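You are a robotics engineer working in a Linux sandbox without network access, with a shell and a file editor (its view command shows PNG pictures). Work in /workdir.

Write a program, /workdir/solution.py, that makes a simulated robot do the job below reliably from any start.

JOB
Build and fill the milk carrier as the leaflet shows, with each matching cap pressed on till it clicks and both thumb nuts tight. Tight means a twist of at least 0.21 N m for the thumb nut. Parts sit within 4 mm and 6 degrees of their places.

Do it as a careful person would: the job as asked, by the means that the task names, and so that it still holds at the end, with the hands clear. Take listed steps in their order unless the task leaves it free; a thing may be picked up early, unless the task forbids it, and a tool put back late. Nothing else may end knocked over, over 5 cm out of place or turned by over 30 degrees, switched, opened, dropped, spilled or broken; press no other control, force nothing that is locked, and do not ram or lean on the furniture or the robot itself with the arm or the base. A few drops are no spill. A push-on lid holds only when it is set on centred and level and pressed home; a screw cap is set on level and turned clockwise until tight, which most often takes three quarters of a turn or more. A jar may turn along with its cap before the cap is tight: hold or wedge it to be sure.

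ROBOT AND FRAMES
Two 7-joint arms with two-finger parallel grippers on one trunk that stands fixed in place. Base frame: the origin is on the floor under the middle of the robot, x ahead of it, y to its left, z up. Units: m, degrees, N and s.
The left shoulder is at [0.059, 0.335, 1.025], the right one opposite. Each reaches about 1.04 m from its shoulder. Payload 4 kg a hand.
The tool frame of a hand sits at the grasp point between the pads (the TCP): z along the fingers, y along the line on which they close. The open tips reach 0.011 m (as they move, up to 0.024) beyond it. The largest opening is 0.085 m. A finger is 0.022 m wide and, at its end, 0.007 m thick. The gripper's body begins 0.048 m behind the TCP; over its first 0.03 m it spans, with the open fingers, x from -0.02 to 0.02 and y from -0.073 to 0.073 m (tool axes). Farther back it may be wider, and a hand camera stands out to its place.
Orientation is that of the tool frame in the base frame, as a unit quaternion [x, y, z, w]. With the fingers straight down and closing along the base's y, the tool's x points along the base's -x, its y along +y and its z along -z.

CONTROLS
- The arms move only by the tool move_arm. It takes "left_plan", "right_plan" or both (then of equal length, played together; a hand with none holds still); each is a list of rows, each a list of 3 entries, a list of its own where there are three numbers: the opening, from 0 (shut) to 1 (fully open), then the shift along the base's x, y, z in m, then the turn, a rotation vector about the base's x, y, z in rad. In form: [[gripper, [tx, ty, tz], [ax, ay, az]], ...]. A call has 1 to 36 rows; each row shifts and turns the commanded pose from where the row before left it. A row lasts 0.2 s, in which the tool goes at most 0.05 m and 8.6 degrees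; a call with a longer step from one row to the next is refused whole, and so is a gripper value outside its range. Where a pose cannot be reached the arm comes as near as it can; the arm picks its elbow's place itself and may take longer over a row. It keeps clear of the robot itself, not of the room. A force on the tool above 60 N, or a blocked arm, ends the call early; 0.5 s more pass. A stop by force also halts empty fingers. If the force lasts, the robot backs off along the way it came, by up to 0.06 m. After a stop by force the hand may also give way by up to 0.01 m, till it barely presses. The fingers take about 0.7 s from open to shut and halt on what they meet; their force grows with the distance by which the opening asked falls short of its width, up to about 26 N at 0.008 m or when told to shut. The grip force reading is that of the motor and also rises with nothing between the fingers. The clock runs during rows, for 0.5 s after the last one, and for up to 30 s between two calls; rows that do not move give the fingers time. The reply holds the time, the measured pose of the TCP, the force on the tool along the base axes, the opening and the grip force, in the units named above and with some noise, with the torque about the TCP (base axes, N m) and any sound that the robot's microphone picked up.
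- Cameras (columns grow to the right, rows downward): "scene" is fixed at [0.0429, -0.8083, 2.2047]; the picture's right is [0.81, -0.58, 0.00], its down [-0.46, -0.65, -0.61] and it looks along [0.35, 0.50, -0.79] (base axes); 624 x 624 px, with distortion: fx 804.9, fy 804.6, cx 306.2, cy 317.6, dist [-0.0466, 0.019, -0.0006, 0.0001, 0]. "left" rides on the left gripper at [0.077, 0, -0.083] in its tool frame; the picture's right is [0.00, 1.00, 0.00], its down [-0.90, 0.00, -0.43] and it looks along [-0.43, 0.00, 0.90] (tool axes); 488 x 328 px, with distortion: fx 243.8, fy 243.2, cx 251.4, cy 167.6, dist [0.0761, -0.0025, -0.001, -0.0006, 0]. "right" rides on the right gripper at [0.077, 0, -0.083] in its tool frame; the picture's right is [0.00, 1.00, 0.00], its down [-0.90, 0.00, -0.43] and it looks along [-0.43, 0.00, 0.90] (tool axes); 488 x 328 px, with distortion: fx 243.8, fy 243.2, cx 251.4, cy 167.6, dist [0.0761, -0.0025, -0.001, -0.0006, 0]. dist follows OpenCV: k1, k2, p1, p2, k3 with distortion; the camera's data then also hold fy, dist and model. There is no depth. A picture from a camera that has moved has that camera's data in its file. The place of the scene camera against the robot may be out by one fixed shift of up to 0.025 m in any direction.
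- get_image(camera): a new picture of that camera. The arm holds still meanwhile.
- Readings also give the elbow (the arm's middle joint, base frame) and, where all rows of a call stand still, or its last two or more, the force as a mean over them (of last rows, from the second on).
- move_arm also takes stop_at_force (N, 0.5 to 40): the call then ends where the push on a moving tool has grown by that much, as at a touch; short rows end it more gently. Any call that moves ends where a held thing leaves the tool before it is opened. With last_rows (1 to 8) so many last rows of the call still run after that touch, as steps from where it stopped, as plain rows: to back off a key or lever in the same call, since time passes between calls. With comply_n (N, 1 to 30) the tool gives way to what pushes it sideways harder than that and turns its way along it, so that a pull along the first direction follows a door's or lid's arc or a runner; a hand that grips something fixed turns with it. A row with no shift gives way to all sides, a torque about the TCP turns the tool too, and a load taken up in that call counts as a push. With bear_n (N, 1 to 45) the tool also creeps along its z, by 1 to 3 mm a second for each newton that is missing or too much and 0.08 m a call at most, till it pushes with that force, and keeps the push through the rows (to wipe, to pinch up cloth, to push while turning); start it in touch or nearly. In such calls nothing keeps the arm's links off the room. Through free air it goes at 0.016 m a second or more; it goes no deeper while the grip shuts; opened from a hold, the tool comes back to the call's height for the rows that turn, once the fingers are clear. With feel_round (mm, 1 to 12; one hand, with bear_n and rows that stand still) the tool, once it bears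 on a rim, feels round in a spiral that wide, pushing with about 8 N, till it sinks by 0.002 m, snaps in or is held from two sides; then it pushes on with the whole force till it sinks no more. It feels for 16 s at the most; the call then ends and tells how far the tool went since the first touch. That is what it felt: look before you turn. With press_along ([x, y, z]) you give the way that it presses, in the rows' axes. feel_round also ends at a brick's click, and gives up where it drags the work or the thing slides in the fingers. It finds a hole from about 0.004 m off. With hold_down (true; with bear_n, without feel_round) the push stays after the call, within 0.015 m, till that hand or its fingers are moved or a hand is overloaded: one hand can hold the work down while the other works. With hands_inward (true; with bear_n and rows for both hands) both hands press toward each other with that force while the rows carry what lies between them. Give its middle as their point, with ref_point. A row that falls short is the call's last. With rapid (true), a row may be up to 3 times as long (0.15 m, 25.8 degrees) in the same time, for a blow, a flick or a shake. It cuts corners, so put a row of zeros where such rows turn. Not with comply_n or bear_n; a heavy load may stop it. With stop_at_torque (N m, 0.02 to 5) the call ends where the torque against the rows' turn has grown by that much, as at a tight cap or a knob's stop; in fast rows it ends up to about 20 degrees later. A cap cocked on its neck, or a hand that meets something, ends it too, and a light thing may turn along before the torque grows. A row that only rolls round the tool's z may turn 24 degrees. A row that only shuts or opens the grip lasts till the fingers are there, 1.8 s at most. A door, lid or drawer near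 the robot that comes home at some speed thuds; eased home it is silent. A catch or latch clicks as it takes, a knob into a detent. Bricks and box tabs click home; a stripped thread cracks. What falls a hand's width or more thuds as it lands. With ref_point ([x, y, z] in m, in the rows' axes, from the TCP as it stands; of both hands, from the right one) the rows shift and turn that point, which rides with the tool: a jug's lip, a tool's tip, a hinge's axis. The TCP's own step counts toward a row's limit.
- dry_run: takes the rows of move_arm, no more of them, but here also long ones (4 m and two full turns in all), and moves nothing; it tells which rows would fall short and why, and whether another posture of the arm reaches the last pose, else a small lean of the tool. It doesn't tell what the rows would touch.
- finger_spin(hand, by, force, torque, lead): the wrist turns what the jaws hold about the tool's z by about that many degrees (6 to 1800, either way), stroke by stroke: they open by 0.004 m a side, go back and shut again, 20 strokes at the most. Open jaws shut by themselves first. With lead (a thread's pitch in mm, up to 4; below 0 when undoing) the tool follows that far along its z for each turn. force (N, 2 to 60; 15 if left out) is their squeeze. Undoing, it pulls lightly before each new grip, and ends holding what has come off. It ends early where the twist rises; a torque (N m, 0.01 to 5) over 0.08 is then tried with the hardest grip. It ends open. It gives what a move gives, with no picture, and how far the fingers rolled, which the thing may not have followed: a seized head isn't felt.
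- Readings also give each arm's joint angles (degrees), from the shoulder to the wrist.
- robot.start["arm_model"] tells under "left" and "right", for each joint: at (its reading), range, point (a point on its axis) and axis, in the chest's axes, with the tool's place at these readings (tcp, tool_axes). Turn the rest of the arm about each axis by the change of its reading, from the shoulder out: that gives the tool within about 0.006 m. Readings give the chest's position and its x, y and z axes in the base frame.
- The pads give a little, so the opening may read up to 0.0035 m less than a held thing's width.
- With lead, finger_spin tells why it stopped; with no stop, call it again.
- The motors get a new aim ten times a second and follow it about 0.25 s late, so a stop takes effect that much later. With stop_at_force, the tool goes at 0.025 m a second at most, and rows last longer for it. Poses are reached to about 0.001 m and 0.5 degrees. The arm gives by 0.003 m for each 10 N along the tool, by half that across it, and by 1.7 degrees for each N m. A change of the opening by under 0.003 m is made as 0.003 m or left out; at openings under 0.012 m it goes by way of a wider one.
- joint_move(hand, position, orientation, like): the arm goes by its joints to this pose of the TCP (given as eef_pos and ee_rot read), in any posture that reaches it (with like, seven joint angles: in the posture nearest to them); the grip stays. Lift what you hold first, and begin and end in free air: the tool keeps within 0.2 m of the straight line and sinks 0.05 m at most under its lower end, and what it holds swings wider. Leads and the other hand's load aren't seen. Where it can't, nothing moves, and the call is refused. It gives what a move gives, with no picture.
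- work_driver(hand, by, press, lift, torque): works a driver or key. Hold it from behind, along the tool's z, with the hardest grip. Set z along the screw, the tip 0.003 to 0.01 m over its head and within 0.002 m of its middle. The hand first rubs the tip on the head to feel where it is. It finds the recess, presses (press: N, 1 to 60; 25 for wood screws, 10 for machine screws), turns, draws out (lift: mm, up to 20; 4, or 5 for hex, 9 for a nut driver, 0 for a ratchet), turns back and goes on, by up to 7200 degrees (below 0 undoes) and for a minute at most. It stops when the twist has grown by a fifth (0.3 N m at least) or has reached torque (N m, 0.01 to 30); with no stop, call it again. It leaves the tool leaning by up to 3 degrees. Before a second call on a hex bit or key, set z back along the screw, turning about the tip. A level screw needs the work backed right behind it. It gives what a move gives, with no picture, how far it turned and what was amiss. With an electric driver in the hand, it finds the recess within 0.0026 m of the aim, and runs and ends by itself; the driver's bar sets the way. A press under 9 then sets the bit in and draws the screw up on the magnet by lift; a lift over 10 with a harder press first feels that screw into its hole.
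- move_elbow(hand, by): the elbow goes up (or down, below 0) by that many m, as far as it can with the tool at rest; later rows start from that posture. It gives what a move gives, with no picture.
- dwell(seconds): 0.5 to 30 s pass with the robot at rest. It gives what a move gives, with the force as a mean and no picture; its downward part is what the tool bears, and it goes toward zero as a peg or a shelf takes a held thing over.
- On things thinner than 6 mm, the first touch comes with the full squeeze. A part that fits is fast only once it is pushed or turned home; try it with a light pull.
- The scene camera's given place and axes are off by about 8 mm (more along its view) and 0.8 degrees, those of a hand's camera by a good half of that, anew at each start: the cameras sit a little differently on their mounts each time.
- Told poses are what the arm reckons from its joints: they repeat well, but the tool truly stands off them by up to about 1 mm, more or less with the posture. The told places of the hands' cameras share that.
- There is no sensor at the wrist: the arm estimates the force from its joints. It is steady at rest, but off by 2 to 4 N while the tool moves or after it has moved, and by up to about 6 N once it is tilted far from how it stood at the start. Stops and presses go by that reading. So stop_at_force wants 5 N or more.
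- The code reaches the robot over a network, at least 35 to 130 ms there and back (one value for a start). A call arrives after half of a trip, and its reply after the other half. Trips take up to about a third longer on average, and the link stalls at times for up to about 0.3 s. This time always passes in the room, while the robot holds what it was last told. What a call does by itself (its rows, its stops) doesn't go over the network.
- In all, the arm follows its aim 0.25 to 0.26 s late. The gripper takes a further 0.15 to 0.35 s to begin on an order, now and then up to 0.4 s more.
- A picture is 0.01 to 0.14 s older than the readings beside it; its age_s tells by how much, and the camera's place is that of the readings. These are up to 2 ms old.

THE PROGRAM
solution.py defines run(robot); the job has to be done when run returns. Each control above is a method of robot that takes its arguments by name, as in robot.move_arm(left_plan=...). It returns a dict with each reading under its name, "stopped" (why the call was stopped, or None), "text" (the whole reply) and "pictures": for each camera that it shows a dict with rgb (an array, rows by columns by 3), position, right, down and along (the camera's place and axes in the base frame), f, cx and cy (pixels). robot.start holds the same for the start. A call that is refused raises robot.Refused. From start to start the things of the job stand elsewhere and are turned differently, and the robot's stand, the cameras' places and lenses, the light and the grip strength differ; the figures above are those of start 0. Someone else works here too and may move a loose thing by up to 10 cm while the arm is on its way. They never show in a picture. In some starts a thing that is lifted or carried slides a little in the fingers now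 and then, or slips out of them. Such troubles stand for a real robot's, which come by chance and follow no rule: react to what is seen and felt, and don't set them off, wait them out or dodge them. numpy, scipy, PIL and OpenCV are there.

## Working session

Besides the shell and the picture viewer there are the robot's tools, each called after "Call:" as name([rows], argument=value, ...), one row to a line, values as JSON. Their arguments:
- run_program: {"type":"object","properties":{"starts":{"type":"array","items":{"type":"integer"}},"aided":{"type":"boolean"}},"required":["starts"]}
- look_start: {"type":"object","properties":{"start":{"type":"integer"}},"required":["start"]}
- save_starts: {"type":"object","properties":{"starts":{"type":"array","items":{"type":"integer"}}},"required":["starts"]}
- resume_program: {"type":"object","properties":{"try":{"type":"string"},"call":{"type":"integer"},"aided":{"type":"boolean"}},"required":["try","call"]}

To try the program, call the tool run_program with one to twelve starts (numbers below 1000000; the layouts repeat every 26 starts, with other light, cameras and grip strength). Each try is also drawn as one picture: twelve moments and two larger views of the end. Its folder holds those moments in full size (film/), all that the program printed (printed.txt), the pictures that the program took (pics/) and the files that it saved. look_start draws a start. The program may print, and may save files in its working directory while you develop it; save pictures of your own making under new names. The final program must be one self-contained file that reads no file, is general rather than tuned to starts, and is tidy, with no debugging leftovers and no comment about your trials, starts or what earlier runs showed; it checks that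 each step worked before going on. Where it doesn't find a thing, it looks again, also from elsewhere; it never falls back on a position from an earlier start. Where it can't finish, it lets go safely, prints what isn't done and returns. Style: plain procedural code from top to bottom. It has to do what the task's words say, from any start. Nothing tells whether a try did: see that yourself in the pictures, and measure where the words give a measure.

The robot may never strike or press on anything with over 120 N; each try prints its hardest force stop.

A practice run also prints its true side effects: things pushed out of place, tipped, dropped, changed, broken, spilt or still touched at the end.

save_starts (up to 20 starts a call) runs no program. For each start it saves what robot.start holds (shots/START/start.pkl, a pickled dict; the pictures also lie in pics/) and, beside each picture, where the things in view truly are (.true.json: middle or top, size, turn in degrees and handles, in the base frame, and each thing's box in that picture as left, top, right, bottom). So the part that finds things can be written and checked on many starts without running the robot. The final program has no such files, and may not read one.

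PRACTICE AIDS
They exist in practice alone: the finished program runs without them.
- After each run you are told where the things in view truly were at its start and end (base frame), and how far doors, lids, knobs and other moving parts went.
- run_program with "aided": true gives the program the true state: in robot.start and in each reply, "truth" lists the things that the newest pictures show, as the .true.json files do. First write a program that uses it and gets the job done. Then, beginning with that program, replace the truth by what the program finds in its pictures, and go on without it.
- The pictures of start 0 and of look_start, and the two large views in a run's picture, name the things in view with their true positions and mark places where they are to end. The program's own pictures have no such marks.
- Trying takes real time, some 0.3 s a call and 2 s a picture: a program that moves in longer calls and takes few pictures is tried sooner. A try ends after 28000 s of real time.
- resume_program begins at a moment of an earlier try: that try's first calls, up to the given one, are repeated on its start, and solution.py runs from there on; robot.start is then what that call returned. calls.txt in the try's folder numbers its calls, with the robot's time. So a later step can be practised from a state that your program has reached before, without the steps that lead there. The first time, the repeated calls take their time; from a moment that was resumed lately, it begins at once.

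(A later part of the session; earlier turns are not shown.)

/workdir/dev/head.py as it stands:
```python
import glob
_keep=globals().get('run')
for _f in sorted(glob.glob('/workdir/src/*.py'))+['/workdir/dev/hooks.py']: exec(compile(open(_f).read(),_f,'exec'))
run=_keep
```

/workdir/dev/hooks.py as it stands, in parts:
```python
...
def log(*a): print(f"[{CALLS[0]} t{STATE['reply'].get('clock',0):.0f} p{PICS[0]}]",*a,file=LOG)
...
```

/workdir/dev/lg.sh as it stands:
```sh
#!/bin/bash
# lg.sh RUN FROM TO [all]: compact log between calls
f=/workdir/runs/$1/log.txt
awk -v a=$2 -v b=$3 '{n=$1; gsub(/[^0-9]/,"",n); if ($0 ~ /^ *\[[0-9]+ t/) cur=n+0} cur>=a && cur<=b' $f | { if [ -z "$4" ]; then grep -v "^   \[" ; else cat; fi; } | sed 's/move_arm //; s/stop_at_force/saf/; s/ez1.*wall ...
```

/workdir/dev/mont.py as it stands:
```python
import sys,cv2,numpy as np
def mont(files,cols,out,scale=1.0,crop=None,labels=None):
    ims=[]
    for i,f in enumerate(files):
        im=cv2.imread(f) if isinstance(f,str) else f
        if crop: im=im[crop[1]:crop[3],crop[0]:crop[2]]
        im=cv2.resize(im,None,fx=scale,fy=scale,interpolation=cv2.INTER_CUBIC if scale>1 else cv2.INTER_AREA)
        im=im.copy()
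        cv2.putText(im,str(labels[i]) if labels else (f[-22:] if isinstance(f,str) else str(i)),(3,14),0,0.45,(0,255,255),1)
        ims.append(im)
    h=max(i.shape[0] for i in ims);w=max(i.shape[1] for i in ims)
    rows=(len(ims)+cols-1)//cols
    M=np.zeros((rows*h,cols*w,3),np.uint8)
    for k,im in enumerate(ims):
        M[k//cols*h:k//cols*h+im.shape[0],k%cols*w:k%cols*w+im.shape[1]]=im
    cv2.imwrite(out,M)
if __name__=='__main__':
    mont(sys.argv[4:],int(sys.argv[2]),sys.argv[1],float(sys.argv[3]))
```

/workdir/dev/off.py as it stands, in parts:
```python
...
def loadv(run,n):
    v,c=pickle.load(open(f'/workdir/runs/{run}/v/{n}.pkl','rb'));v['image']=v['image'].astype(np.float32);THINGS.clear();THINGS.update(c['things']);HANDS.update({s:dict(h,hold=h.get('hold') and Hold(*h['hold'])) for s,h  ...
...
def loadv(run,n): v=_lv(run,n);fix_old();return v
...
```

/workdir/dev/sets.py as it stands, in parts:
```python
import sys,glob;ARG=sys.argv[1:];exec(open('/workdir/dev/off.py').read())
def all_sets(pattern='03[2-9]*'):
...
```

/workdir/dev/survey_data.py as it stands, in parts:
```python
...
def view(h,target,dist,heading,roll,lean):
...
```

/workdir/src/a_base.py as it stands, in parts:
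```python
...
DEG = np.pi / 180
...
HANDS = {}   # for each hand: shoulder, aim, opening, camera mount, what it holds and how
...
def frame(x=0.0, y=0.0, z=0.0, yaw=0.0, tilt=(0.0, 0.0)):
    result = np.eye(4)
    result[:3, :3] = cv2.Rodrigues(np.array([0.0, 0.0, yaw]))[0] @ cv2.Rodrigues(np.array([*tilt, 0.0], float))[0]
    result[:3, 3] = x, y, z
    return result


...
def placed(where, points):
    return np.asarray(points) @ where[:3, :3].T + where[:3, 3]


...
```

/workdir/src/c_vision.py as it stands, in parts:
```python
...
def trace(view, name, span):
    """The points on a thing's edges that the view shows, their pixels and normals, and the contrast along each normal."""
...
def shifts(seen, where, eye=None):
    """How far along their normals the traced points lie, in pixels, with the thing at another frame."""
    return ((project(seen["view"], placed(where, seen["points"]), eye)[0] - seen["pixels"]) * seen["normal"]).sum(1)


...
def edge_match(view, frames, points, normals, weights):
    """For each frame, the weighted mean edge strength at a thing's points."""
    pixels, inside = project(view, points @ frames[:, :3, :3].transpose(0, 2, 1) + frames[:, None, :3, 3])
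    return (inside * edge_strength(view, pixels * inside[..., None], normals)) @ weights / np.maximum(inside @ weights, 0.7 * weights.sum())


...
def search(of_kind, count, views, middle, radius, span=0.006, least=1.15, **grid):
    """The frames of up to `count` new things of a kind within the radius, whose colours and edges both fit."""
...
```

View /tmp/m.png

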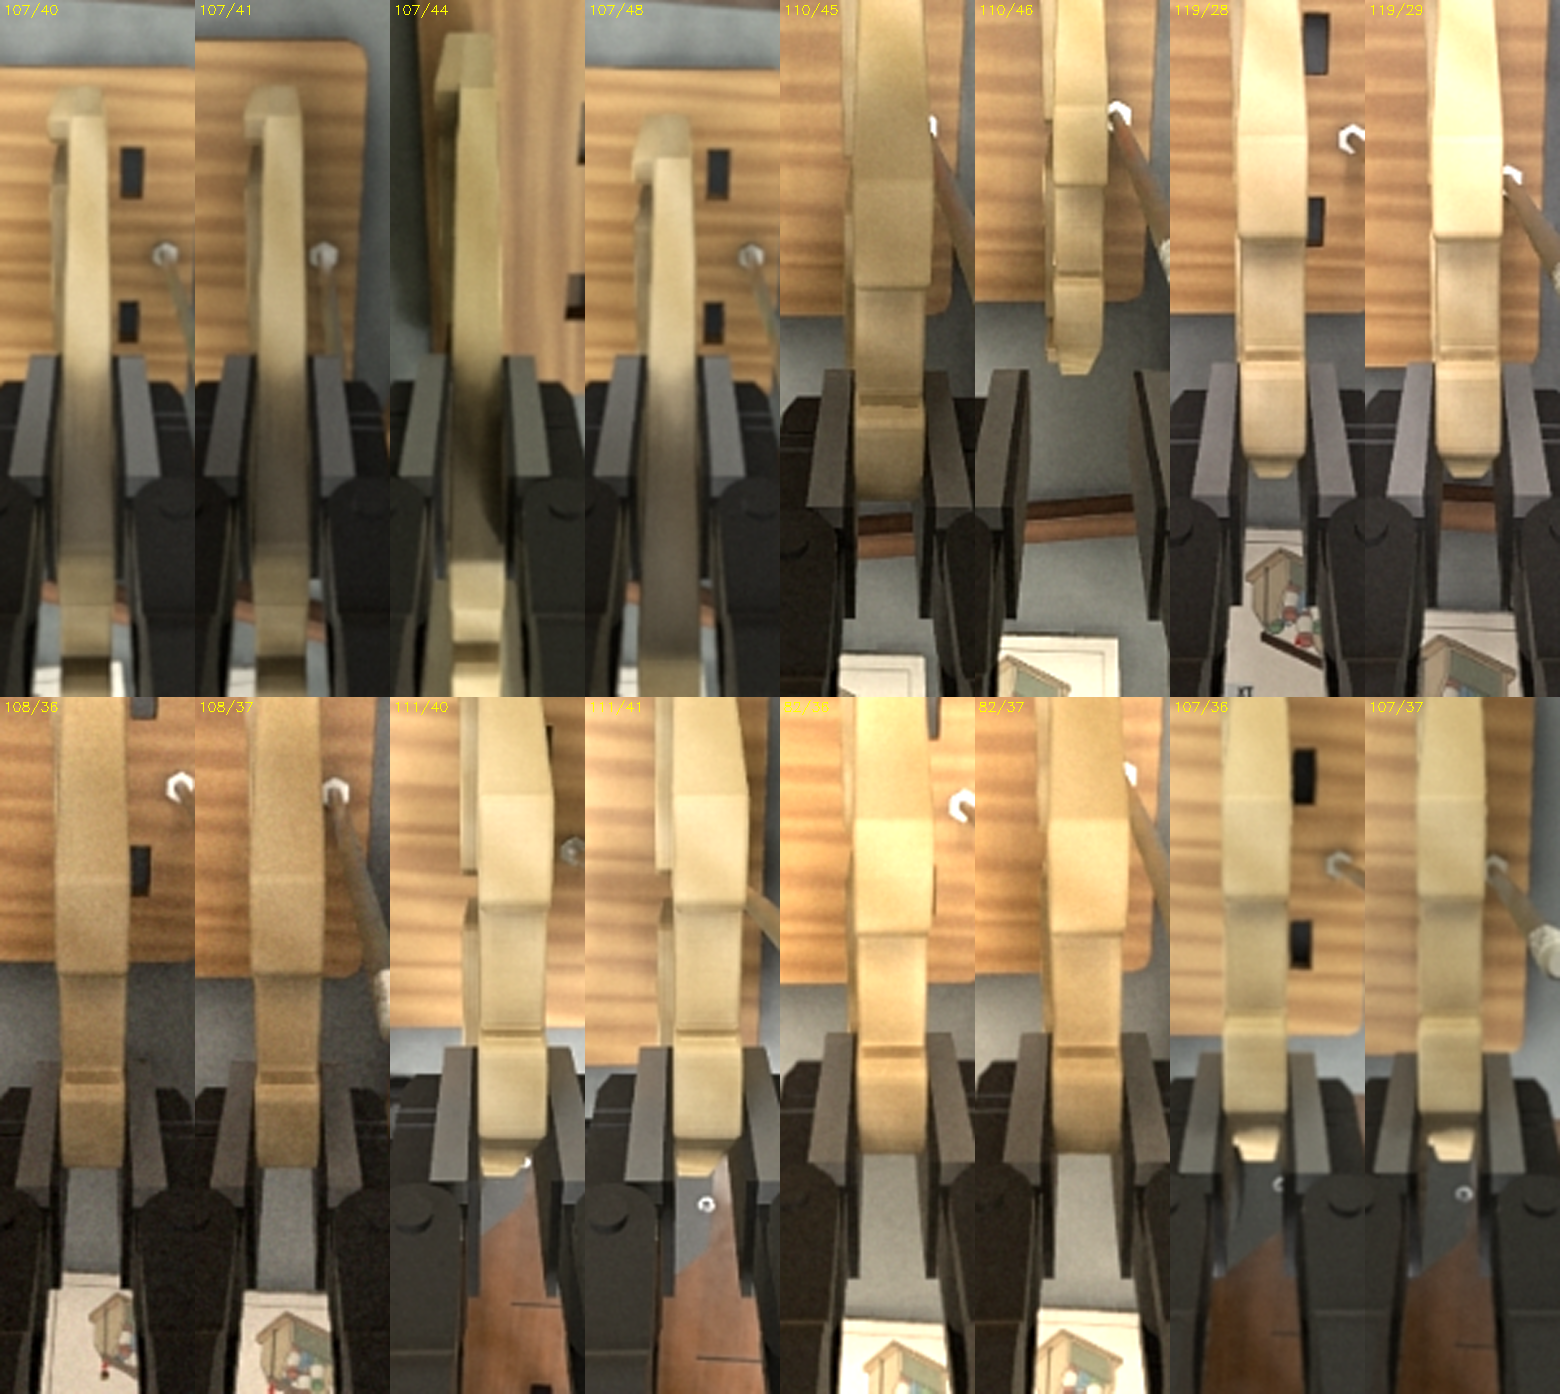

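```bash
cd /workdir && cat > /tmp/t1.py <<'EOF'
exec(open('/workdir/dev/off.py').read())
import glob,re
def estimate(side,view,lo,hi=35,sign=None):
    name, hand = HANDS[side]["holds"], HANDS[side]
    seen = trace(dict(view, rim=-30), name, 0.001)
    lever = max(0.03, 0.6 * np.linalg.norm(hand["grip"][:3, 3]))
    slips = np.array(list(itertools.product(np.arange(lo, hi) * 0.0005, np.arange(-0.25, 0.25, 0.0005 / lever), np.arange(-2, 3) * 0.0005)))
    steps = np.tile(np.eye(4), (len(slips), 1, 1))
    steps[:, :3, :3] = Rotation.from_rotvec(slips[:, 1:2] * [0, 1, 0]).as_matrix()
    steps[:, :3, 3] = slips[:, [2, 1, 0]] * [1, 0, 1] + [0, 0, 0.012] - 0.012 * steps[:, :3, 2]
    points = placed(hand["grip"], seen["points"])
    moves = np.array([shifts(seen, view["tool"] @ step @ hand["grip"]) for step in (frame(z=0.002), frame(tilt=(0, 0.002 / lever)))])
    weights = np.minimum(np.abs(moves).max(0) / 2, 1) ** 2
    weights *= np.abs(seen["normal"][:, 1]) > 0.7
    use = weights > 0.1
    merit = np.concatenate([edge_match(view, view["tool"] @ some, points[use], seen["normal"][use], weights[use]) for some in np.array_split(steps, 20)])
    sizes = np.abs(slips * [1, lever, 1])
    best = np.argmax(merit - np.minimum(sizes[:, :2], 0.003).sum(1) * 30 - sizes @ [3, 3, 30])
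    d=np.linalg.inv(hand['grip'])@steps[best]@hand['grip']
    ok=sizes[best, :2].max() > 0.0017 and merit[best] > merit[sizes[:, :2].max(1) < 0.0006].max() + 0.16
    return f"{'*' if ok else ' '}x{d[0,3]*1000:5.1f} z{d[2,3]*1000:5.1f} r{Rotation.from_matrix(d[:3,:3]).as_rotvec()[1]/DEG:5.1f} m{merit[best]:.2f}/{merit[sizes[:, :2].max(1) < 0.0006].max():.2f}"
for f in sorted(glob.glob('/workdir/runs/03[0-3]*/log.txt')):
    run=f.split('/')[-2];L=open(f).read().split('\n')
    for i,l in enumerate(L):
        m=re.match(r'\[(\d+) t\d+ p(\d+)\] TAKE (end board \d) (\w+)',l)
        if not m: continue
        j=next((k for k in range(i,len(L)) if 'took' in L[k]),None)
        if j is None or 'True' not in L[j]: continue
        p=int(re.search(r' p(\d+)\]',L[j])[1])+1
        zs=[]
        for k in range(j,len(L)):
            if 'TAKE' in L[k] or 'WITH' in L[k]: break
            if '] part ' in L[k]: zs.append(re.findall(r'\[(.*?)\]',L[k])[1].split(', ')[2])
        try: v=loadv(run,p)
        except Exception as e: continue
        if not HANDS[m[4]]['holds']: continue
        g=HANDS[m[4]]['grip'];typ='a' if g[0,3]>0 else 'b'
        print(run[:3],run[9:].ljust(3),p,typ,estimate(m[4],v,-20),'|',estimate(m[4],v,-2),'|',estimate(m[4],v,-2,9),' '.join(zs[:4]),flush=True)
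EOF
OMP_NUM_THREADS=1 python3 /tmp/t1.py
```

```text
030 78  32 a  x  0.2 z  0.1 r -0.5 m0.52/0.50 |  x  0.2 z  0.1 r -0.5 m0.52/0.50 |  x  0.2 z  0.1 r -0.5 m0.52/0.50 0.2 0.1
030 78  36 a  x -0.3 z -0.6 r  0.1 m0.53/0.53 |  x -0.3 z -0.6 r  0.1 m0.53/0.53 |  x -0.3 z -0.6 r  0.1 m0.53/0.53 0.0 -0.1
031 8   14 a  x  0.0 z  0.6 r -0.2 m0.41/0.41 |  x  0.0 z  0.6 r -0.2 m0.41/0.41 |  x  0.0 z  0.6 r -0.2 m0.41/0.41 0.0 0.1
031 8   18 b  x -0.1 z  2.6 r -0.1 m0.59/0.49 |  x -0.4 z  0.4 r  0.2 m0.49/0.49 |  x -0.4 z  0.4 r  0.2 m0.49/0.49 0.3 0.3
031 81  36 a  x -0.4 z -0.1 r -0.0 m0.71/0.71 |  x -0.4 z -0.1 r -0.0 m0.71/0.71 |  x -0.4 z -0.1 r -0.0 m0.71/0.71 0.0 0.0
031 81  40 b  x  0.3 z  0.1 r  0.1 m0.57/0.58 |  x  0.3 z  0.1 r  0.1 m0.57/0.58 |  x  0.3 z  0.1 r  0.1 m0.57/0.58 -0.2 -0.1
031 82  32 a  x -0.0 z -0.5 r -0.2 m0.58/0.58 |  x -0.0 z -0.5 r -0.2 m0.58/0.58 |  x -0.0 z -0.5 r -0.2 m0.58/0.58 -0.0 0.1
031 82  36 a *x 11.3 z  2.1 r -4.2 m0.54/0.38 | *x 11.3 z  2.1 r -4.2 m0.54/0.38 | *x 11.3 z  2.1 r -4.2 m0.54/0.38 16.1 12.3 -0.6 -0.6
032 0   32 a  x -0.3 z  1.0 r  0.1 m0.58/0.56 |  x -0.3 z  1.0 r  0.1 m0.58/0.56 |  x -0.3 z  1.0 r  0.1 m0.58/0.56 0.2 0.2
032 0   36 a  x -0.1 z  1.0 r -0.2 m0.47/0.42 |  x -0.1 z  1.0 r -0.2 m0.47/0.42 |  x -0.1 z  1.0 r -0.2 m0.47/0.42 -0.1 -0.1
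032 1   36 a  x  0.8 z  0.2 r -0.5 m0.59/0.46 |  x  0.8 z  0.2 r -0.5 m0.59/0.46 |  x  0.8 z  0.2 r -0.5 m0.59/0.46 0.4 0.1
032 1   40 a  x  1.2 z -0.3 r -0.4 m0.53/0.50 |  x  1.2 z -0.3 r -0.4 m0.53/0.50 |  x  1.2 z -0.3 r -0.4 m0.53/0.50 -0.3 -0.2
032 10  32 b  x  0.4 z  0.1 r -0.1 m0.80/0.80 |  x  0.4 z  0.1 r -0.1 m0.80/0.80 |  x  0.4 z  0.1 r -0.1 m0.80/0.80 -0.2 -0.1
032 12  14 a  x  0.6 z  0.1 r -0.2 m0.56/0.56 |  x  0.6 z  0.1 r -0.2 m0.56/0.56 |  x  0.6 z  0.1 r -0.2 m0.56/0.56 0.3 0.2
032 12  18 b  x -0.7 z -0.6 r  0.1 m0.51/0.51 |  x -0.7 z -0.6 r  0.1 m0.51/0.51 |  x -0.7 z -0.6 r  0.1 m0.51/0.51 -0.1 -0.1
032 2   35 a  x -0.2 z -0.0 r -0.1 m0.72/0.72 |  x -0.2 z -0.0 r -0.1 m0.72/0.72 |  x -0.2 z -0.0 r -0.1 m0.72/0.72 -0.1 -0.0
032 3   36 a  x -0.9 z  0.3 r  0.1 m0.69/0.69 |  x -0.9 z  0.3 r  0.1 m0.69/0.69 |  x -0.9 z  0.3 r  0.1 m0.69/0.69 0.0 0.1
032 3   40 b  x  0.1 z -0.4 r  0.2 m0.58/0.58 |  x  0.1 z -0.4 r  0.2 m0.58/0.58 |  x  0.1 z -0.4 r  0.2 m0.58/0.58 0.4 0.5
032 4   33 a  x -0.4 z  0.4 r  0.1 m0.56/0.56 |  x -0.4 z  0.4 r  0.1 m0.56/0.56 |  x -0.4 z  0.4 r  0.1 m0.56/0.56 -0.3 -0.1
032 4   37 a  x -0.3 z  0.4 r  0.1 m0.43/0.43 |  x -0.3 z  0.4 r  0.1 m0.43/0.43 |  x -0.3 z  0.4 r  0.1 m0.43/0.43 0.6 0.5
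032 5   35 a  x  0.5 z  0.1 r -0.2 m0.65/0.65 |  x  0.5 z  0.1 r -0.2 m0.65/0.65 |  x  0.5 z  0.1 r -0.2 m0.65/0.65 0.0 0.0
032 5   39 a  x  0.5 z  0.6 r -0.2 m0.49/0.49 |  x  0.5 z  0.6 r -0.2 m0.49/0.49 |  x  0.5 z  0.6 r -0.2 m0.49/0.49 0.0 0.0
032 9   32 a  x  0.1 z  0.1 r -0.2 m0.48/0.51 |  x  0.1 z  0.1 r -0.2 m0.48/0.51 |  x  0.1 z  0.1 r -0.2 m0.48/0.51 0.1 0.2
032 9   36 a  x -0.2 z  0.0 r -0.1 m0.40/0.42 |  x -0.2 z  0.0 r -0.1 m0.40/0.42 |  x -0.2 z  0.0 r -0.1 m0.40/0.42 0.1 0.0
033 105 36 a  x  0.0 z -1.5 r  0.1 m0.53/0.49 |  x  0.0 z -1.5 r  0.1 m0.53/0.49 |  x  0.0 z -1.5 r  0.1 m0.53/0.49 0.1 0.2
033 105 40 a  x  1.5 z -0.1 r -0.8 m0.50/0.44 |  x  1.5 z -0.1 r -0.8 m0.50/0.44 |  x  1.5 z -0.1 r -0.8 m0.50/0.44 0.0 0.1
033 106 43 a  x -0.7 z  0.3 r  0.2 m0.74/0.74 |  x -0.7 z  0.3 r  0.2 m0.74/0.74 |  x -0.7 z  0.3 r  0.2 m0.74/0.74 0.2 0.3
033 106 47 b  x  1.0 z  0.9 r -0.2 m0.59/0.54 |  x  1.0 z  0.9 r -0.2 m0.59/0.54 |  x  1.0 z  0.9 r -0.2 m0.59/0.54 -0.2 -0.0
033 107 36 a  x -0.5 z -0.1 r  0.2 m0.75/0.75 |  x -0.5 z -0.1 r  0.2 m0.75/0.75 |  x -0.5 z -0.1 r  0.2 m0.75/0.75 -0.0 0.0
033 107 40 b *x  8.1 z  8.0 r -3.8 m0.67/0.37 |  x 31.2 z -3.4 r-12.1 m0.53/0.37 |  x 31.2 z -3.4 r-12.1 m0.53/0.37 23.2 23.2 22.7 22.8
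033 107 48 b *x  6.6 z -0.9 r -2.6 m0.44/0.21 | *x  6.6 z -0.9 r -2.6 m0.44/0.21 | *x  6.6 z -0.9 r -2.6 m0.44/0.21 0.4 0.4
033 108 32 a  x -0.1 z  0.0 r -0.1 m0.49/0.49 |  x -0.1 z  0.0 r -0.1 m0.49/0.49 |  x -0.1 z  0.0 r -0.1 m0.49/0.49 -0.1 -0.5
033 108 36 a *x  2.5 z -3.7 r -1.4 m0.63/0.41 | *x  2.5 z -3.7 r -1.4 m0.63/0.41 | *x  1.7 z -3.4 r -1.1 m0.60/0.41 -0.9 -4.0
033 109 32 a  x -0.4 z  0.9 r  0.1 m0.58/0.55 |  x -0.4 z  0.9 r  0.1 m0.58/0.55 |  x -0.4 z  0.9 r  0.1 m0.58/0.55 0.3 0.4
033 109 36 a  x  0.1 z  0.1 r -0.4 m0.52/0.50 |  x  0.1 z  0.1 r -0.4 m0.52/0.50 |  x  0.1 z  0.1 r -0.4 m0.52/0.50 -0.2 -0.3
033 110 40 a  x  0.9 z -1.9 r -0.2 m0.52/0.44 |  x  0.9 z -1.9 r -0.2 m0.52/0.44 |  x  0.9 z -1.9 r -0.2 m0.52/0.44 0.1 0.1
033 110 44 a  x -0.5 z  0.5 r -0.2 m0.53/0.53 |  x -0.5 z  0.5 r -0.2 m0.53/0.53 |  x -0.5 z  0.5 r -0.2 m0.53/0.53 16.1 3.3 3.4
033 111 40 a *x -6.8 z -4.3 r  3.0 m0.67/0.25 | *x -6.8 z -4.3 r  3.0 m0.67/0.25 | *x -6.8 z -4.3 r  3.0 m0.67/0.25 -1.0 -0.8
033 111 44 a  x  2.7 z  0.2 r -1.4 m0.57/0.46 |  x  2.7 z  0.2 r -1.4 m0.57/0.46 |  x  2.7 z  0.2 r -1.4 m0.57/0.46 12.8 0.1 0.2
033 112 14 a  x -0.7 z  0.4 r  0.1 m0.47/0.47 |  x -0.7 z  0.4 r  0.1 m0.47/0.47 |  x -0.7 z  0.4 r  0.1 m0.47/0.47 -0.0 -0.1
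033 112 18 b  x  0.2 z  0.0 r -0.1 m0.52/0.52 |  x  0.2 z  0.0 r -0.1 m0.52/0.52 |  x  0.2 z  0.0 r -0.1 m0.52/0.52 0.1 0.1
033 116 14 a  x -0.2 z -0.0 r  0.1 m0.42/0.42 |  x -0.2 z -0.0 r  0.1 m0.42/0.42 |  x -0.2 z -0.0 r  0.1 m0.42/0.42 0.2 0.3
033 116 18 b  x  0.5 z  0.3 r -0.6 m0.48/0.45 |  x  0.5 z  0.3 r -0.6 m0.48/0.45 |  x  0.5 z  0.3 r -0.6 m0.48/0.45 0.2 0.1
033 119 24 a  x -0.5 z  1.4 r  0.1 m0.54/0.45 |  x  0.3 z  1.1 r -0.2 m0.46/0.45 |  x  0.3 z  1.1 r -0.2 m0.46/0.45 -0.1 0.2
033 119 28 a *x-11.3 z -2.4 r  4.8 m0.60/0.23 | *x-11.3 z -2.4 r  4.8 m0.60/0.23 | *x-11.3 z -2.4 r  4.8 m0.60/0.23 3.4 3.2
033 123 18 a  x -0.8 z -0.6 r -0.1 m0.56/0.56 |  x -0.8 z -0.6 r -0.1 m0.56/0.56 |  x -0.8 z -0.6 r -0.1 m0.56/0.56 -0.1 -0.0
033 123 22 b  x  0.1 z  0.3 r -0.4 m0.55/0.53 |  x  0.1 z  0.3 r -0.4 m0.55/0.53 |  x  0.1 z  0.3 r -0.4 m0.55/0.53 -0.2 -0.2
033 126 14 a  x -0.8 z  0.4 r  0.1 m0.53/0.53 |  x -0.8 z  0.4 r  0.1 m0.53/0.53 |  x -0.8 z  0.4 r  0.1 m0.53/0.53 -0.1 0.0
033 126 18 b  x -0.6 z -0.6 r  0.2 m0.47/0.48 |  x -0.6 z -0.6 r  0.2 m0.47/0.48 |  x -0.6 z -0.6 r  0.2 m0.47/0.48 0.1 -0.0
```

```bash
cd /workdir && cat > /tmp/drops.py <<'EOF'
import glob,re
for f in sorted(glob.glob('/workdir/runs/0[23]*/log.txt')):
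    run=f.split('/')[-2];L=open(f).read().split('\n')
    if int(run[:3])<26: continue
    for i,l in enumerate(L):
        if 'left the tool' in l:
            j=max(k for k in range(i) if 'TAKE' in L[k]);t=[k for k in range(j,i) if 'took' in L[k]]
            k=t[0] if t else i-1
            tk=lambda s:int(re.search(r' t(\d+)',s)[1]);pos=lambda s:eval(re.search(r'pos(\[.*?\])',s)[1])
            kk=max(q for q in range(k+1) if 'pos[' in L[q])
            a,b=pos(L[kk]),pos(l)
            print(run[:3],run[9:],' '.join(L[j].split('TAKE')[1].split()[:3]),'dt',tk(l)-tk(L[k]),'moves',sum('move_arm' in x for x in L[k:i+1]),'d',[round(y-x) for x,y in zip(a,b)],re.search(r'stopped.*',l)[0][:40] if 'stopped' in l else l[-90:])
EOF
python3 /tmp/drops.py
```

```text
026 82 block 1 right dt 2 moves 1 d [-1, 38, 90] stopped in row 8 (right hand): the held 
030 78 bottle 1 right dt 3 moves 1 d [-19, 42, 23] stopped in row 6 (right hand): the held 
031 8 bottle 2 right dt 3 moves 1 d [44, 2, 14] stopped in row 5 (right hand): the held 
031 8 nut 1 right dt 3 moves 1 d [46, 64, 75] stopped in row 10 (right hand): the held
031 82 side board 2 dt 2 moves 1 d [-2, 0, 72] stopped in row 6 (left hand): the held t
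031 82 side board 1 dt 3 moves 1 d [-1, 6, 46] stopped in row 5 (left hand): the held t
032 5 long divider left dt 3 moves 1 d [-1, -37, 55] stopped in row 6 (left hand): the held t
033 110 cap 3 left dt 7 moves 3 d [151, -118, 14] stopped in row 5 (left hand): the held t
033 110 nut 2 right dt 3 moves 1 d [87, 36, 29] stopped in row 9 (right hand): the held 
033 112 cap 4 right dt 3 moves 1 d [-24, -43, 31] stopped in row 5 (right hand): the held 
033 119 bottle 3 left dt 3 moves 1 d [-72, 42, 23] stopped in row 9 (left hand): the held t
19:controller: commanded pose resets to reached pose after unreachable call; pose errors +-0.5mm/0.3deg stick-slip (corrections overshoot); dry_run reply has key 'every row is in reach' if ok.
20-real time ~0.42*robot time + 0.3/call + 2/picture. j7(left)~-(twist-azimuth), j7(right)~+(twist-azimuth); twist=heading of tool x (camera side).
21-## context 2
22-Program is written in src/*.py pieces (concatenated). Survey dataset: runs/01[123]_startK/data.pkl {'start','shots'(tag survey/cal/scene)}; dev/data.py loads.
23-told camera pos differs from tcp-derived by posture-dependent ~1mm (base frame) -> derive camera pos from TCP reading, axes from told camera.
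24-In -45 layouts left arm reaches floor only at full stretch (paths between must be reach-checked).
```

```bash
cd /workdir && for s in 110 111 109 107; do echo == $s; grep -n "wall 0.0[0-9]" -B2 -A1 runs/033_start$s/log.txt | sed 's/move_arm //; s/F\[[^]]*\]//' | cut -c1-170 | head -24; done
```

```text
== 110
11-   [13 t24] left 7 {} pos[688.8, 47.1, 1035.8]  op0.0 j[20, 46, -14, 42, 13, 78, -51] ez1.32 wall 0.20  
12-   [14 t25] left 5 {} pos[700.1, 82.0, 1037.4]  op0.0 j[16, 45, -13, 44, 8, 77, -75] ez1.32 wall 0.17  
13:   [16 t28] left 7 {} pos[502.0, 174.8, 1039.5]  op0.0 j[0, 24, -27, 80, 8, 76, -23] ez1.41 wall 0.08  
14:   [17 t29] left 3 {} pos[445.9, 201.2, 1039.8]  op0.0 j[-4, 17, -30, 90, 9, 75, -8] ez1.43 wall 0.06  
15-   [18 t32] right 9 {} pos[710.3, -124.4, 1020.0]  op0.0 j[11, 50, -19, 37, 14, 85, -78] ez1.30 wall 0.70  
--
19-[23 t39 p7] search rack 1 [[687.0, 213.0]] 9.2s
20-   [24 t54] right 15 {} pos[465.7, -320.1, 1040.2]  op0.0 j[-23, 17, -32, 91, 9, 75, -8] ez1.43 wall 0.79  
21:   [25 t55] left 3 {} pos[513.4, 128.1, 1064.8]  op0.0 j[6, 18, -29, 86, 17, 66, -33] ez1.43 wall 0.09  
22-   [26 t56] left 3 {} pos[557.1, 79.4, 1081.6]  op0.0 j[19, 21, -24, 82, 30, 62, -53] ez1.42 wall 0.12  
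23:   [28 t59] left 5 {} pos[571.8, 280.3, 1083.1]  op0.0 j[-9, 14, -22, 88, 12, 58, -19] ez1.43 wall 0.06  
24:   [29 t60] left 2 {} pos[574.5, 320.9, 1083.4]  op0.0 j[-14, 15, -21, 88, 10, 58, -12] ez1.43 wall 0.05  
25-[30 t60 p9] search table 1 [[484.0, 530.0]] 3.0s
== 111
616-   [493 t902] left 4 {} pos[611.4, 292.5, 1005.5]  op66.0 j[-10, 34, -27, 70, 17, 74, 59] ez1.37 wall 0.10  
617-   [494 t904] move_elbow left 0 {'hand': 'left', 'by': 0.1} pos[611.4, 292.6, 1005.6]  op66.0 j[-6, 33, -18, 71, 11, 73, 63] ez1.38 wall 0.12  
618:   [495 t905] left 2 {} pos[599.0, 378.0, 992.9]  op66.0 j[-12, 34, -18, 70, 15, 76, 78] ez1.37 wall 0.09  
619:   [496 t906] move_elbow left 0 {'hand': 'left', 'by': 0.1} pos[599.0, 377.6, 993.0]  op66.0 j[-12, 34, -18, 70, 15, 76, 78] ez1.37 wall 0.09  
620:   [497 t907] left 2 {} pos[593.4, 420.6, 986.9]  op66.0 j[-15, 35, -18, 70, 17, 77, 85] ez1.37 wall 0.08  
621:   [498 t908] move_elbow left 0 {'hand': 'left', 'by': 0.1} pos[593.6, 420.2, 987.0]  op66.0 j[-15, 35, -18, 70, 17, 77, 85] ez1.37 wall 0.08  
622:   [499 t909] left 2 {} pos[592.3, 422.7, 928.6]  op66.0 j[-17, 38, -18, 77, 17, 67, 86] ez1.36 wall 0.07  
623-   [500 t911] move_elbow left 0 {'hand': 'left', 'by': 0.1} pos[591.5, 422.4, 928.7]  op66.0 j[-7, 36, 0, 78, 5, 66, 95] ez1.36 wall 0.11  
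== 109
21-   [25 t57] left 5 {} pos[590.3, 181.5, 1081.9]  op0.0 j[13, 15, -5, 88, 5, 51, -8] ez1.43 wall 0.14  
22-   [27 t59] left 4 {} pos[661.5, 329.5, 1082.8]  op0.0 j[-5, 27, -4, 68, -4, 66, 14] ez1.40 wall 0.11  
23:   [28 t60] left 3 {} pos[697.1, 403.6, 1082.2]  op0.0 j[-11, 36, -3, 52, -4, 78, 21] ez1.36 wall 0.09  
24-[29 t60 p9] search table 1 [[486.0, 581.0]] 2.9s
== 107
520-   [416 t605] left 5 {} pos[730.3, 323.8, 937.0]  op19.6 j[1, 73, -36, 1, 37, 112, 10] ez1.15 wall 0.15  
521-[417 t605 p45] align end board 2 [45] 0.003 share 0.54 sig [0.09, 0.08, 0.16] d [2.4, -0.1, 0.0] rot[0.0, 0.0, 0.2]
522:   [418 t607] left 3 {} pos[696.9, 316.8, 974.7]  op19.6 j[-10, 54, -39, 41, 33, 92, -4] ez1.27 wall 0.09  
523-   [419 t608] move_elbow left 0 {'hand': 'left', 'by': 0.1} pos[697.2, 316.6, 974.7]  op19.6 j[-5, 52, -22, 40, 19, 90, 2] ez1.28 wall 0.12  
```

```bash
cd /workdir && dev/lg.sh 033_start110 432 512 a | cut -c1-165 | grep -v "align\|search"
```

```text
   [432 t797] left 3 {'saf': 20} pos[682.2,446,780] F[0.7,0.1,-0.2] op40 j[-6,50,8,83,-8,32,1]   
[432 t797 p93] took True
   [433 t801] left 7 {} pos[755.6,421.9,813.8] F[1.6,-0.1,0.9] op40 j[-3,55,8,64,-7,46,0]   
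   [434 t803] left 8 {} pos[837.2,386.1,793.2] F[1.4,-0.8,1.1] op40 j[-2,69,8,36,-7,60,-1]   
   [435 t804] left 9 {} pos[833.2,328.5,793.5] F[-0.8,-0.8,0] op15.2 j[1,68,5,38,-6,59,5]  stopped in row 5 (left hand): the held thing left the tool; the commanded 
[435 t804 p93] DROPPED cap 3 [839.6,328.3,765.2] rot[0.1,0,-17.8] floor [604.2,-27.5,756] rot[0,0,3.8] None
[436 t805 p93] CHECKPOINT 436 dropped
   [438 t807] left 2 {} pos[833.3,328.6,793.7] F[-0.7,-1,0] op53.6 j[1,68,5,38,-6,59,5]   
   [439 t808] left 5 {} pos[822.3,328.4,832] F[-0.1,-0.8,1.5] op53.6 j[1,64,5,41,-6,60,5]   
   [440 t810] left 5 {} pos[802.7,328.8,926.4] F[-0.3,0.2,1] op0 j[2,57,6,38,-6,71,4]   
   [441 t812] left 5 {} pos[782.5,328.4,922.1] F[-1,-2.4,2.2] op0 j[2,54,6,46,-5,67,3]   
   [443 t814] left 5 {} pos[783,331.5,925.9] F[-0.8,-1.2,1.7] op0 j[3,58,10,35,-8,78,-19]   
   [444 t815] left 5 {} pos[785.3,336,925.8] F[-0.4,-1.6,1.2] op0 j[1,62,13,27,-15,85,-54]   
   [445 t817] left 5 {} pos[789.6,339.9,925.8] F[-0.7,-1.3,0.8] op0 j[0,62,16,26,-20,85,-83]   
   [446 t818] left 4 {} pos[799.2,343,927.1] F[-0.2,-0.9,-0.5] op0 j[-2,65,18,20,-24,88,-112]   
   [447 t820] left 4 {} pos[808.1,347,928.2] F[-0.8,-0.8,0.3] op0 j[0,59,20,35,-28,75,-136]   
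   [448 t821] left 3 {} pos[808.1,347.1,927.7] F[-0.6,-0.8,0.1] op0 j[0,59,20,35,-28,75,-136]   
   [450 t823] left 4 {} pos[703.1,248.5,894.9] F[0.6,-0.1,1.2] op0 j[2,38,2,92,-38,28,-100]   
   [451 t825] left 5 {} pos[767.5,293.6,911.3] F[1.5,-1.4,1.7] op0 j[8,51,15,54,-17,62,-102]   
   [452 t827] left 6 {} pos[817.1,318.2,934.2] F[-0.6,-0.6,0.8] op0 j[9,65,19,21,-5,83,-82]   
   [453 t829] left 7 {} pos[824,285.1,975.1] F[-0.4,-0.7,0.3] op0 j[21,53,21,48,10,58,-48]   
   [454 t832] left 9 {} pos[783.7,292.4,968] F[-0.1,-0.3,1] op0 j[7,37,1,83,21,22,-19]   
   [455 t834] left 3 {} pos[737.8,328.9,928.4] F[0.6,0.7,0.5] op0 j[-6,39,-11,81,13,33,-9]   
   [457 t835] left 3 {} pos[730.8,296.8,1045.7] F[0.6,-0.3,2.2] op0 j[2,30,-6,76,14,44,-19]   
   [458 t837] left 5 {} pos[729.7,288.8,1076.9] F[0.2,-1,1.4] op0 j[-2,34,-13,60,11,63,4]   
   [459 t839] left 4 {} pos[731.3,292.7,1066.6] F[0.8,-0.4,0.9] op0 j[-1,43,-16,42,15,82,31]   
   [460 t840] left 4 {} pos[732.3,294.6,1058.5] F[0.1,-0.6,0.1] op0 j[2,46,-17,38,22,86,49]   
   [461 t842] left 5 {} pos[736.5,303.9,1109.9] F[0.9,0.2,1.5] op0 j[8,44,-14,36,34,89,77]   
   [462 t844] left 6 {} pos[749.9,301.5,1114.8] F[-0.4,0.2,0.3] op0 j[8,37,-15,55,44,71,89]   
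   [463 t845] left 6 {} pos[797.4,257.7,937.5] F[0.6,-1.2,2] op0 j[14,65,-15,24,40,86,101]   
   [465 t849] left 8 {} pos[759.4,249.2,976.3] F[-1.6,0.3,0.4] op0 j[9,58,-19,30,32,89,70]   
   [466 t850] left 7 {} pos[749.7,272.2,967.9] F[0.5,-0.3,-0.7] op0 j[1,54,-18,37,19,83,34]   
   [467 t852] left 5 {} pos[771.9,320,978.9] F[0.7,-0.7,0.3] op0 j[-6,49,-15,47,10,69,5]   
   [468 t853] left 3 {} pos[794.2,328.4,925.6] F[0.3,-2,0.7] op0 j[-2,62,-11,28,10,81,-2]   
   [469 t854] left 1 {} pos[794,328.3,925.6] F[0.7,-1.5,0.3] op0 j[-2,61,-11,29,10,81,-2]   
[470 t854 p99] LOOKED cap 3 True merit 0.19 [824.3,308.8,756] rot[170.6,-57.4,0] views 95 99 17s
[470 t854 p99] SET ASIDE cap 3
[470 t854 p99] plan aside cap 3 ['left','right'] 17s
[470 t854 p99] TAKE cap 3 left 4.4 grip [-5,2.9,-12.5] rot[3.9,14.7,-29.8] to pass
   [471 t885] left 3 {} pos[808.2,310.4,930.6] F[-1.1,0.3,0.6] op60 j[-3,58,-13,36,10,71,3]   
   [473 t888] left 4 {} pos[808.5,310.5,807.7] F[0.7,-2.1,0.7] op60 j[-3,64,-12,47,11,55,2]   
   [475 t890] left 10 {'saf': 8} pos[819.5,310.4,768.8] F[1.2,0.4,0.7] op60 j[-3,68,-11,44,11,53,2]   
   [476 t892] left 2 {} pos[819.4,310.4,768.9] F[1.3,0.5,0.9] op40 j[-3,68,-11,44,11,53,2]   
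   [477 t893] left 4 {'saf': 20} pos[818.9,310.4,789] F[0.3,-0.1,1.2] op40 j[-3,67,-12,44,10,55,2]   
[477 t893 p101] took True
[477 t893 p101] HAND OVER cap 3 right at [755.1,-68.7,905.4] rot[95,-3.6,-7.6] grip [-1.4,-1.4,25.3] rot[-164.4,-68.1,-7.2]
   [478 t897] left 8 {} pos[773.1,244.8,818.6] F[1.2,-0.6,0.9] op40 j[-4,67,-17,39,4,70,-5]   
   [479 t899] left 8 {} pos[748.4,145.4,821] F[-0.8,-1.4,0.7] op40 j[-4,74,-25,32,-10,78,-15]   
   [480 t901] left 7 {} pos[749,56,810.7] F[1,1,-0.1] op40 j[-6,80,-33,34,-21,70,-17]   
   [481 t904] left 6 {} pos[768,-15.6,830.9] F[-0.6,-2.2,0.3] op40 j[-4,86,-41,33,-30,64,-16]   
   [482 t906] left 7 {} pos[752.3,-54.8,909.4] F[-0.6,-1.8,-0.1] op39.6 j[-8,82,-50,48,-35,52,-13]   
[483 t906 p102] SLID cap 3 [0.3,-0.2,-2.7] rot[0,0,0]
   [484 t912] right 22 {} pos[743.7,-128.7,897.2] F[-0.7,-1.3,-3.5] op60.4 j[-26,92,-48,53,-52,70,82]   
   [485 t914] right 10 {'saf': 8} pos[751.5,-90.3,902.4] F[0.4,1.1,-2.5] op60.4 j[-23,92,-50,52,-53,67,82]   
   [486 t916] right 2 {} pos[751.4,-90.5,902.6] F[0.3,0.6,-2.5] op40 j[-23,92,-50,52,-53,67,82]   
   [487 t917] left 2 {} pos[752,-55.5,909.3] F[0.2,-1.5,-0.4] op48.8 j[-8,82,-50,48,-35,52,-13]   
   [488 t919] left 5 {} pos[748,-16.6,918.2] F[0.4,-2,0.3] op48.8 j[-12,80,-50,51,-35,54,-12]   
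[488 t919 p102] handed True
[488 t919 p102] PUT DOWN [704.4,-250.3,740] rot[0,0,0]
   [489 t920] left 2 {} pos[747.9,-17.4,952.5] F[0.9,-1.5,-0.2] op48.8 j[-12,77,-50,52,-35,55,-15]   
   [490 t922] move_elbow left 0 {'hand': 'left','by': 0.1} pos[747.9,-16.8,951.9] F[1.2,-1.2,0.6] op48.8 j[1,68,-7,53,-77,72,-2]   
   [491 t924] left 5 {} pos[631.4,124.1,974.8] F[0.3,-0.9,-0.1] op48.8 j[2,48,6,62,-48,85,-7]   
   [492 t925] left 5 {} pos[537.8,236.6,1009.6] F[-0.1,0.3,1] op48.8 j[8,31,15,76,-25,84,2]   
   [493 t927] left 6 {} pos[467.8,319.8,1039.5] F[0.9,0.6,1.1] op48.8 j[14,15,17,91,-4,75,6]   
   [494 t934] right 27 {} pos[703.7,-250.8,800.2] F[0.9,0.1,-0.4] op40 j[6,56,1,62,-4,58,42]   
[495 t934 p103] SLID cap 3 [0.1,0.1,2] rot[-0.7,0.7,0]
   [496 t937] right 8 {'saf': 8} pos[703.5,-251.2,771.2] F[0.4,2.7,-1.6] op40 j[5,58,0,64,-5,54,43]   
   [497 t939] right 5 {'saf': 8} pos[703.3,-251.5,763.3] F[0.2,0.9,0.6] op40 j[5,59,0,64,-5,53,43]   
   [498 t940] right 2 {} pos[703.4,-251.5,760.9] F[0.8,0.7,-1.8] op54 j[5,59,0,64,-5,53,43]   
   [499 t942] right 5 {} pos[700.1,-254.1,801.7] F[-0.1,0.5,-0.8] op54 j[5,56,0,64,-4,56,43]   
[501 t943 p104] CHECKPOINT 501 aside
[501 t943 p104] TAKE cap 3 right 16.6 grip [-2,0,25.3] rot[179.8,0,7.9] to [642.7,-76.8,884] rot[0,0,63.8]
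   [502 t946] right 7 {} pos[699.5,-249.5,928.9] F[0.7,2.2,-2.6] op66 j[13,48,13,56,-10,72,-2]   
   [504 t948] right 4 {} pos[699,-250.4,805] F[-0.7,2.3,-1.4] op66 j[12,55,11,65,-11,56,-1]   
   [506 t950] right 10 {'saf': 8} pos[702.7,-251.2,765.4] F[1.3,0.1,-0.9] op66 j[12,58,11,65,-11,53,0]   
   [507 t952] right 2 {} pos[702.9,-250.7,764.9] F[0.3,1,-3.5] op39.6 j[13,59,12,65,-13,53,1]   
   [508 t954] right 3 {'saf': 20} pos[703.2,-251,777.1] F[0.4,1,-1.9] op39.6 j[13,58,12,65,-12,54,0]   
[508 t954 p106] took True
   [509 t961] right 30 {} pos[641.5,-78.6,964.3] F[-1.1,1.3,-3.5] op39.6 j[22,46,0,52,-3,79,42]   
   [511 t962] right 1 {'saf': 8} pos[641.6,-78.8,964.3] F[0.6,2.6,-3.2] op39.6 j[22,46,0,52,-3,78,43]   
   [512 t963] right 1 {'saf': 8} pos[642.5,-78.7,963.9] F[0.7,3.1,-1.2] op39.6 j[21,46,0,52,-3,78,43]   
```

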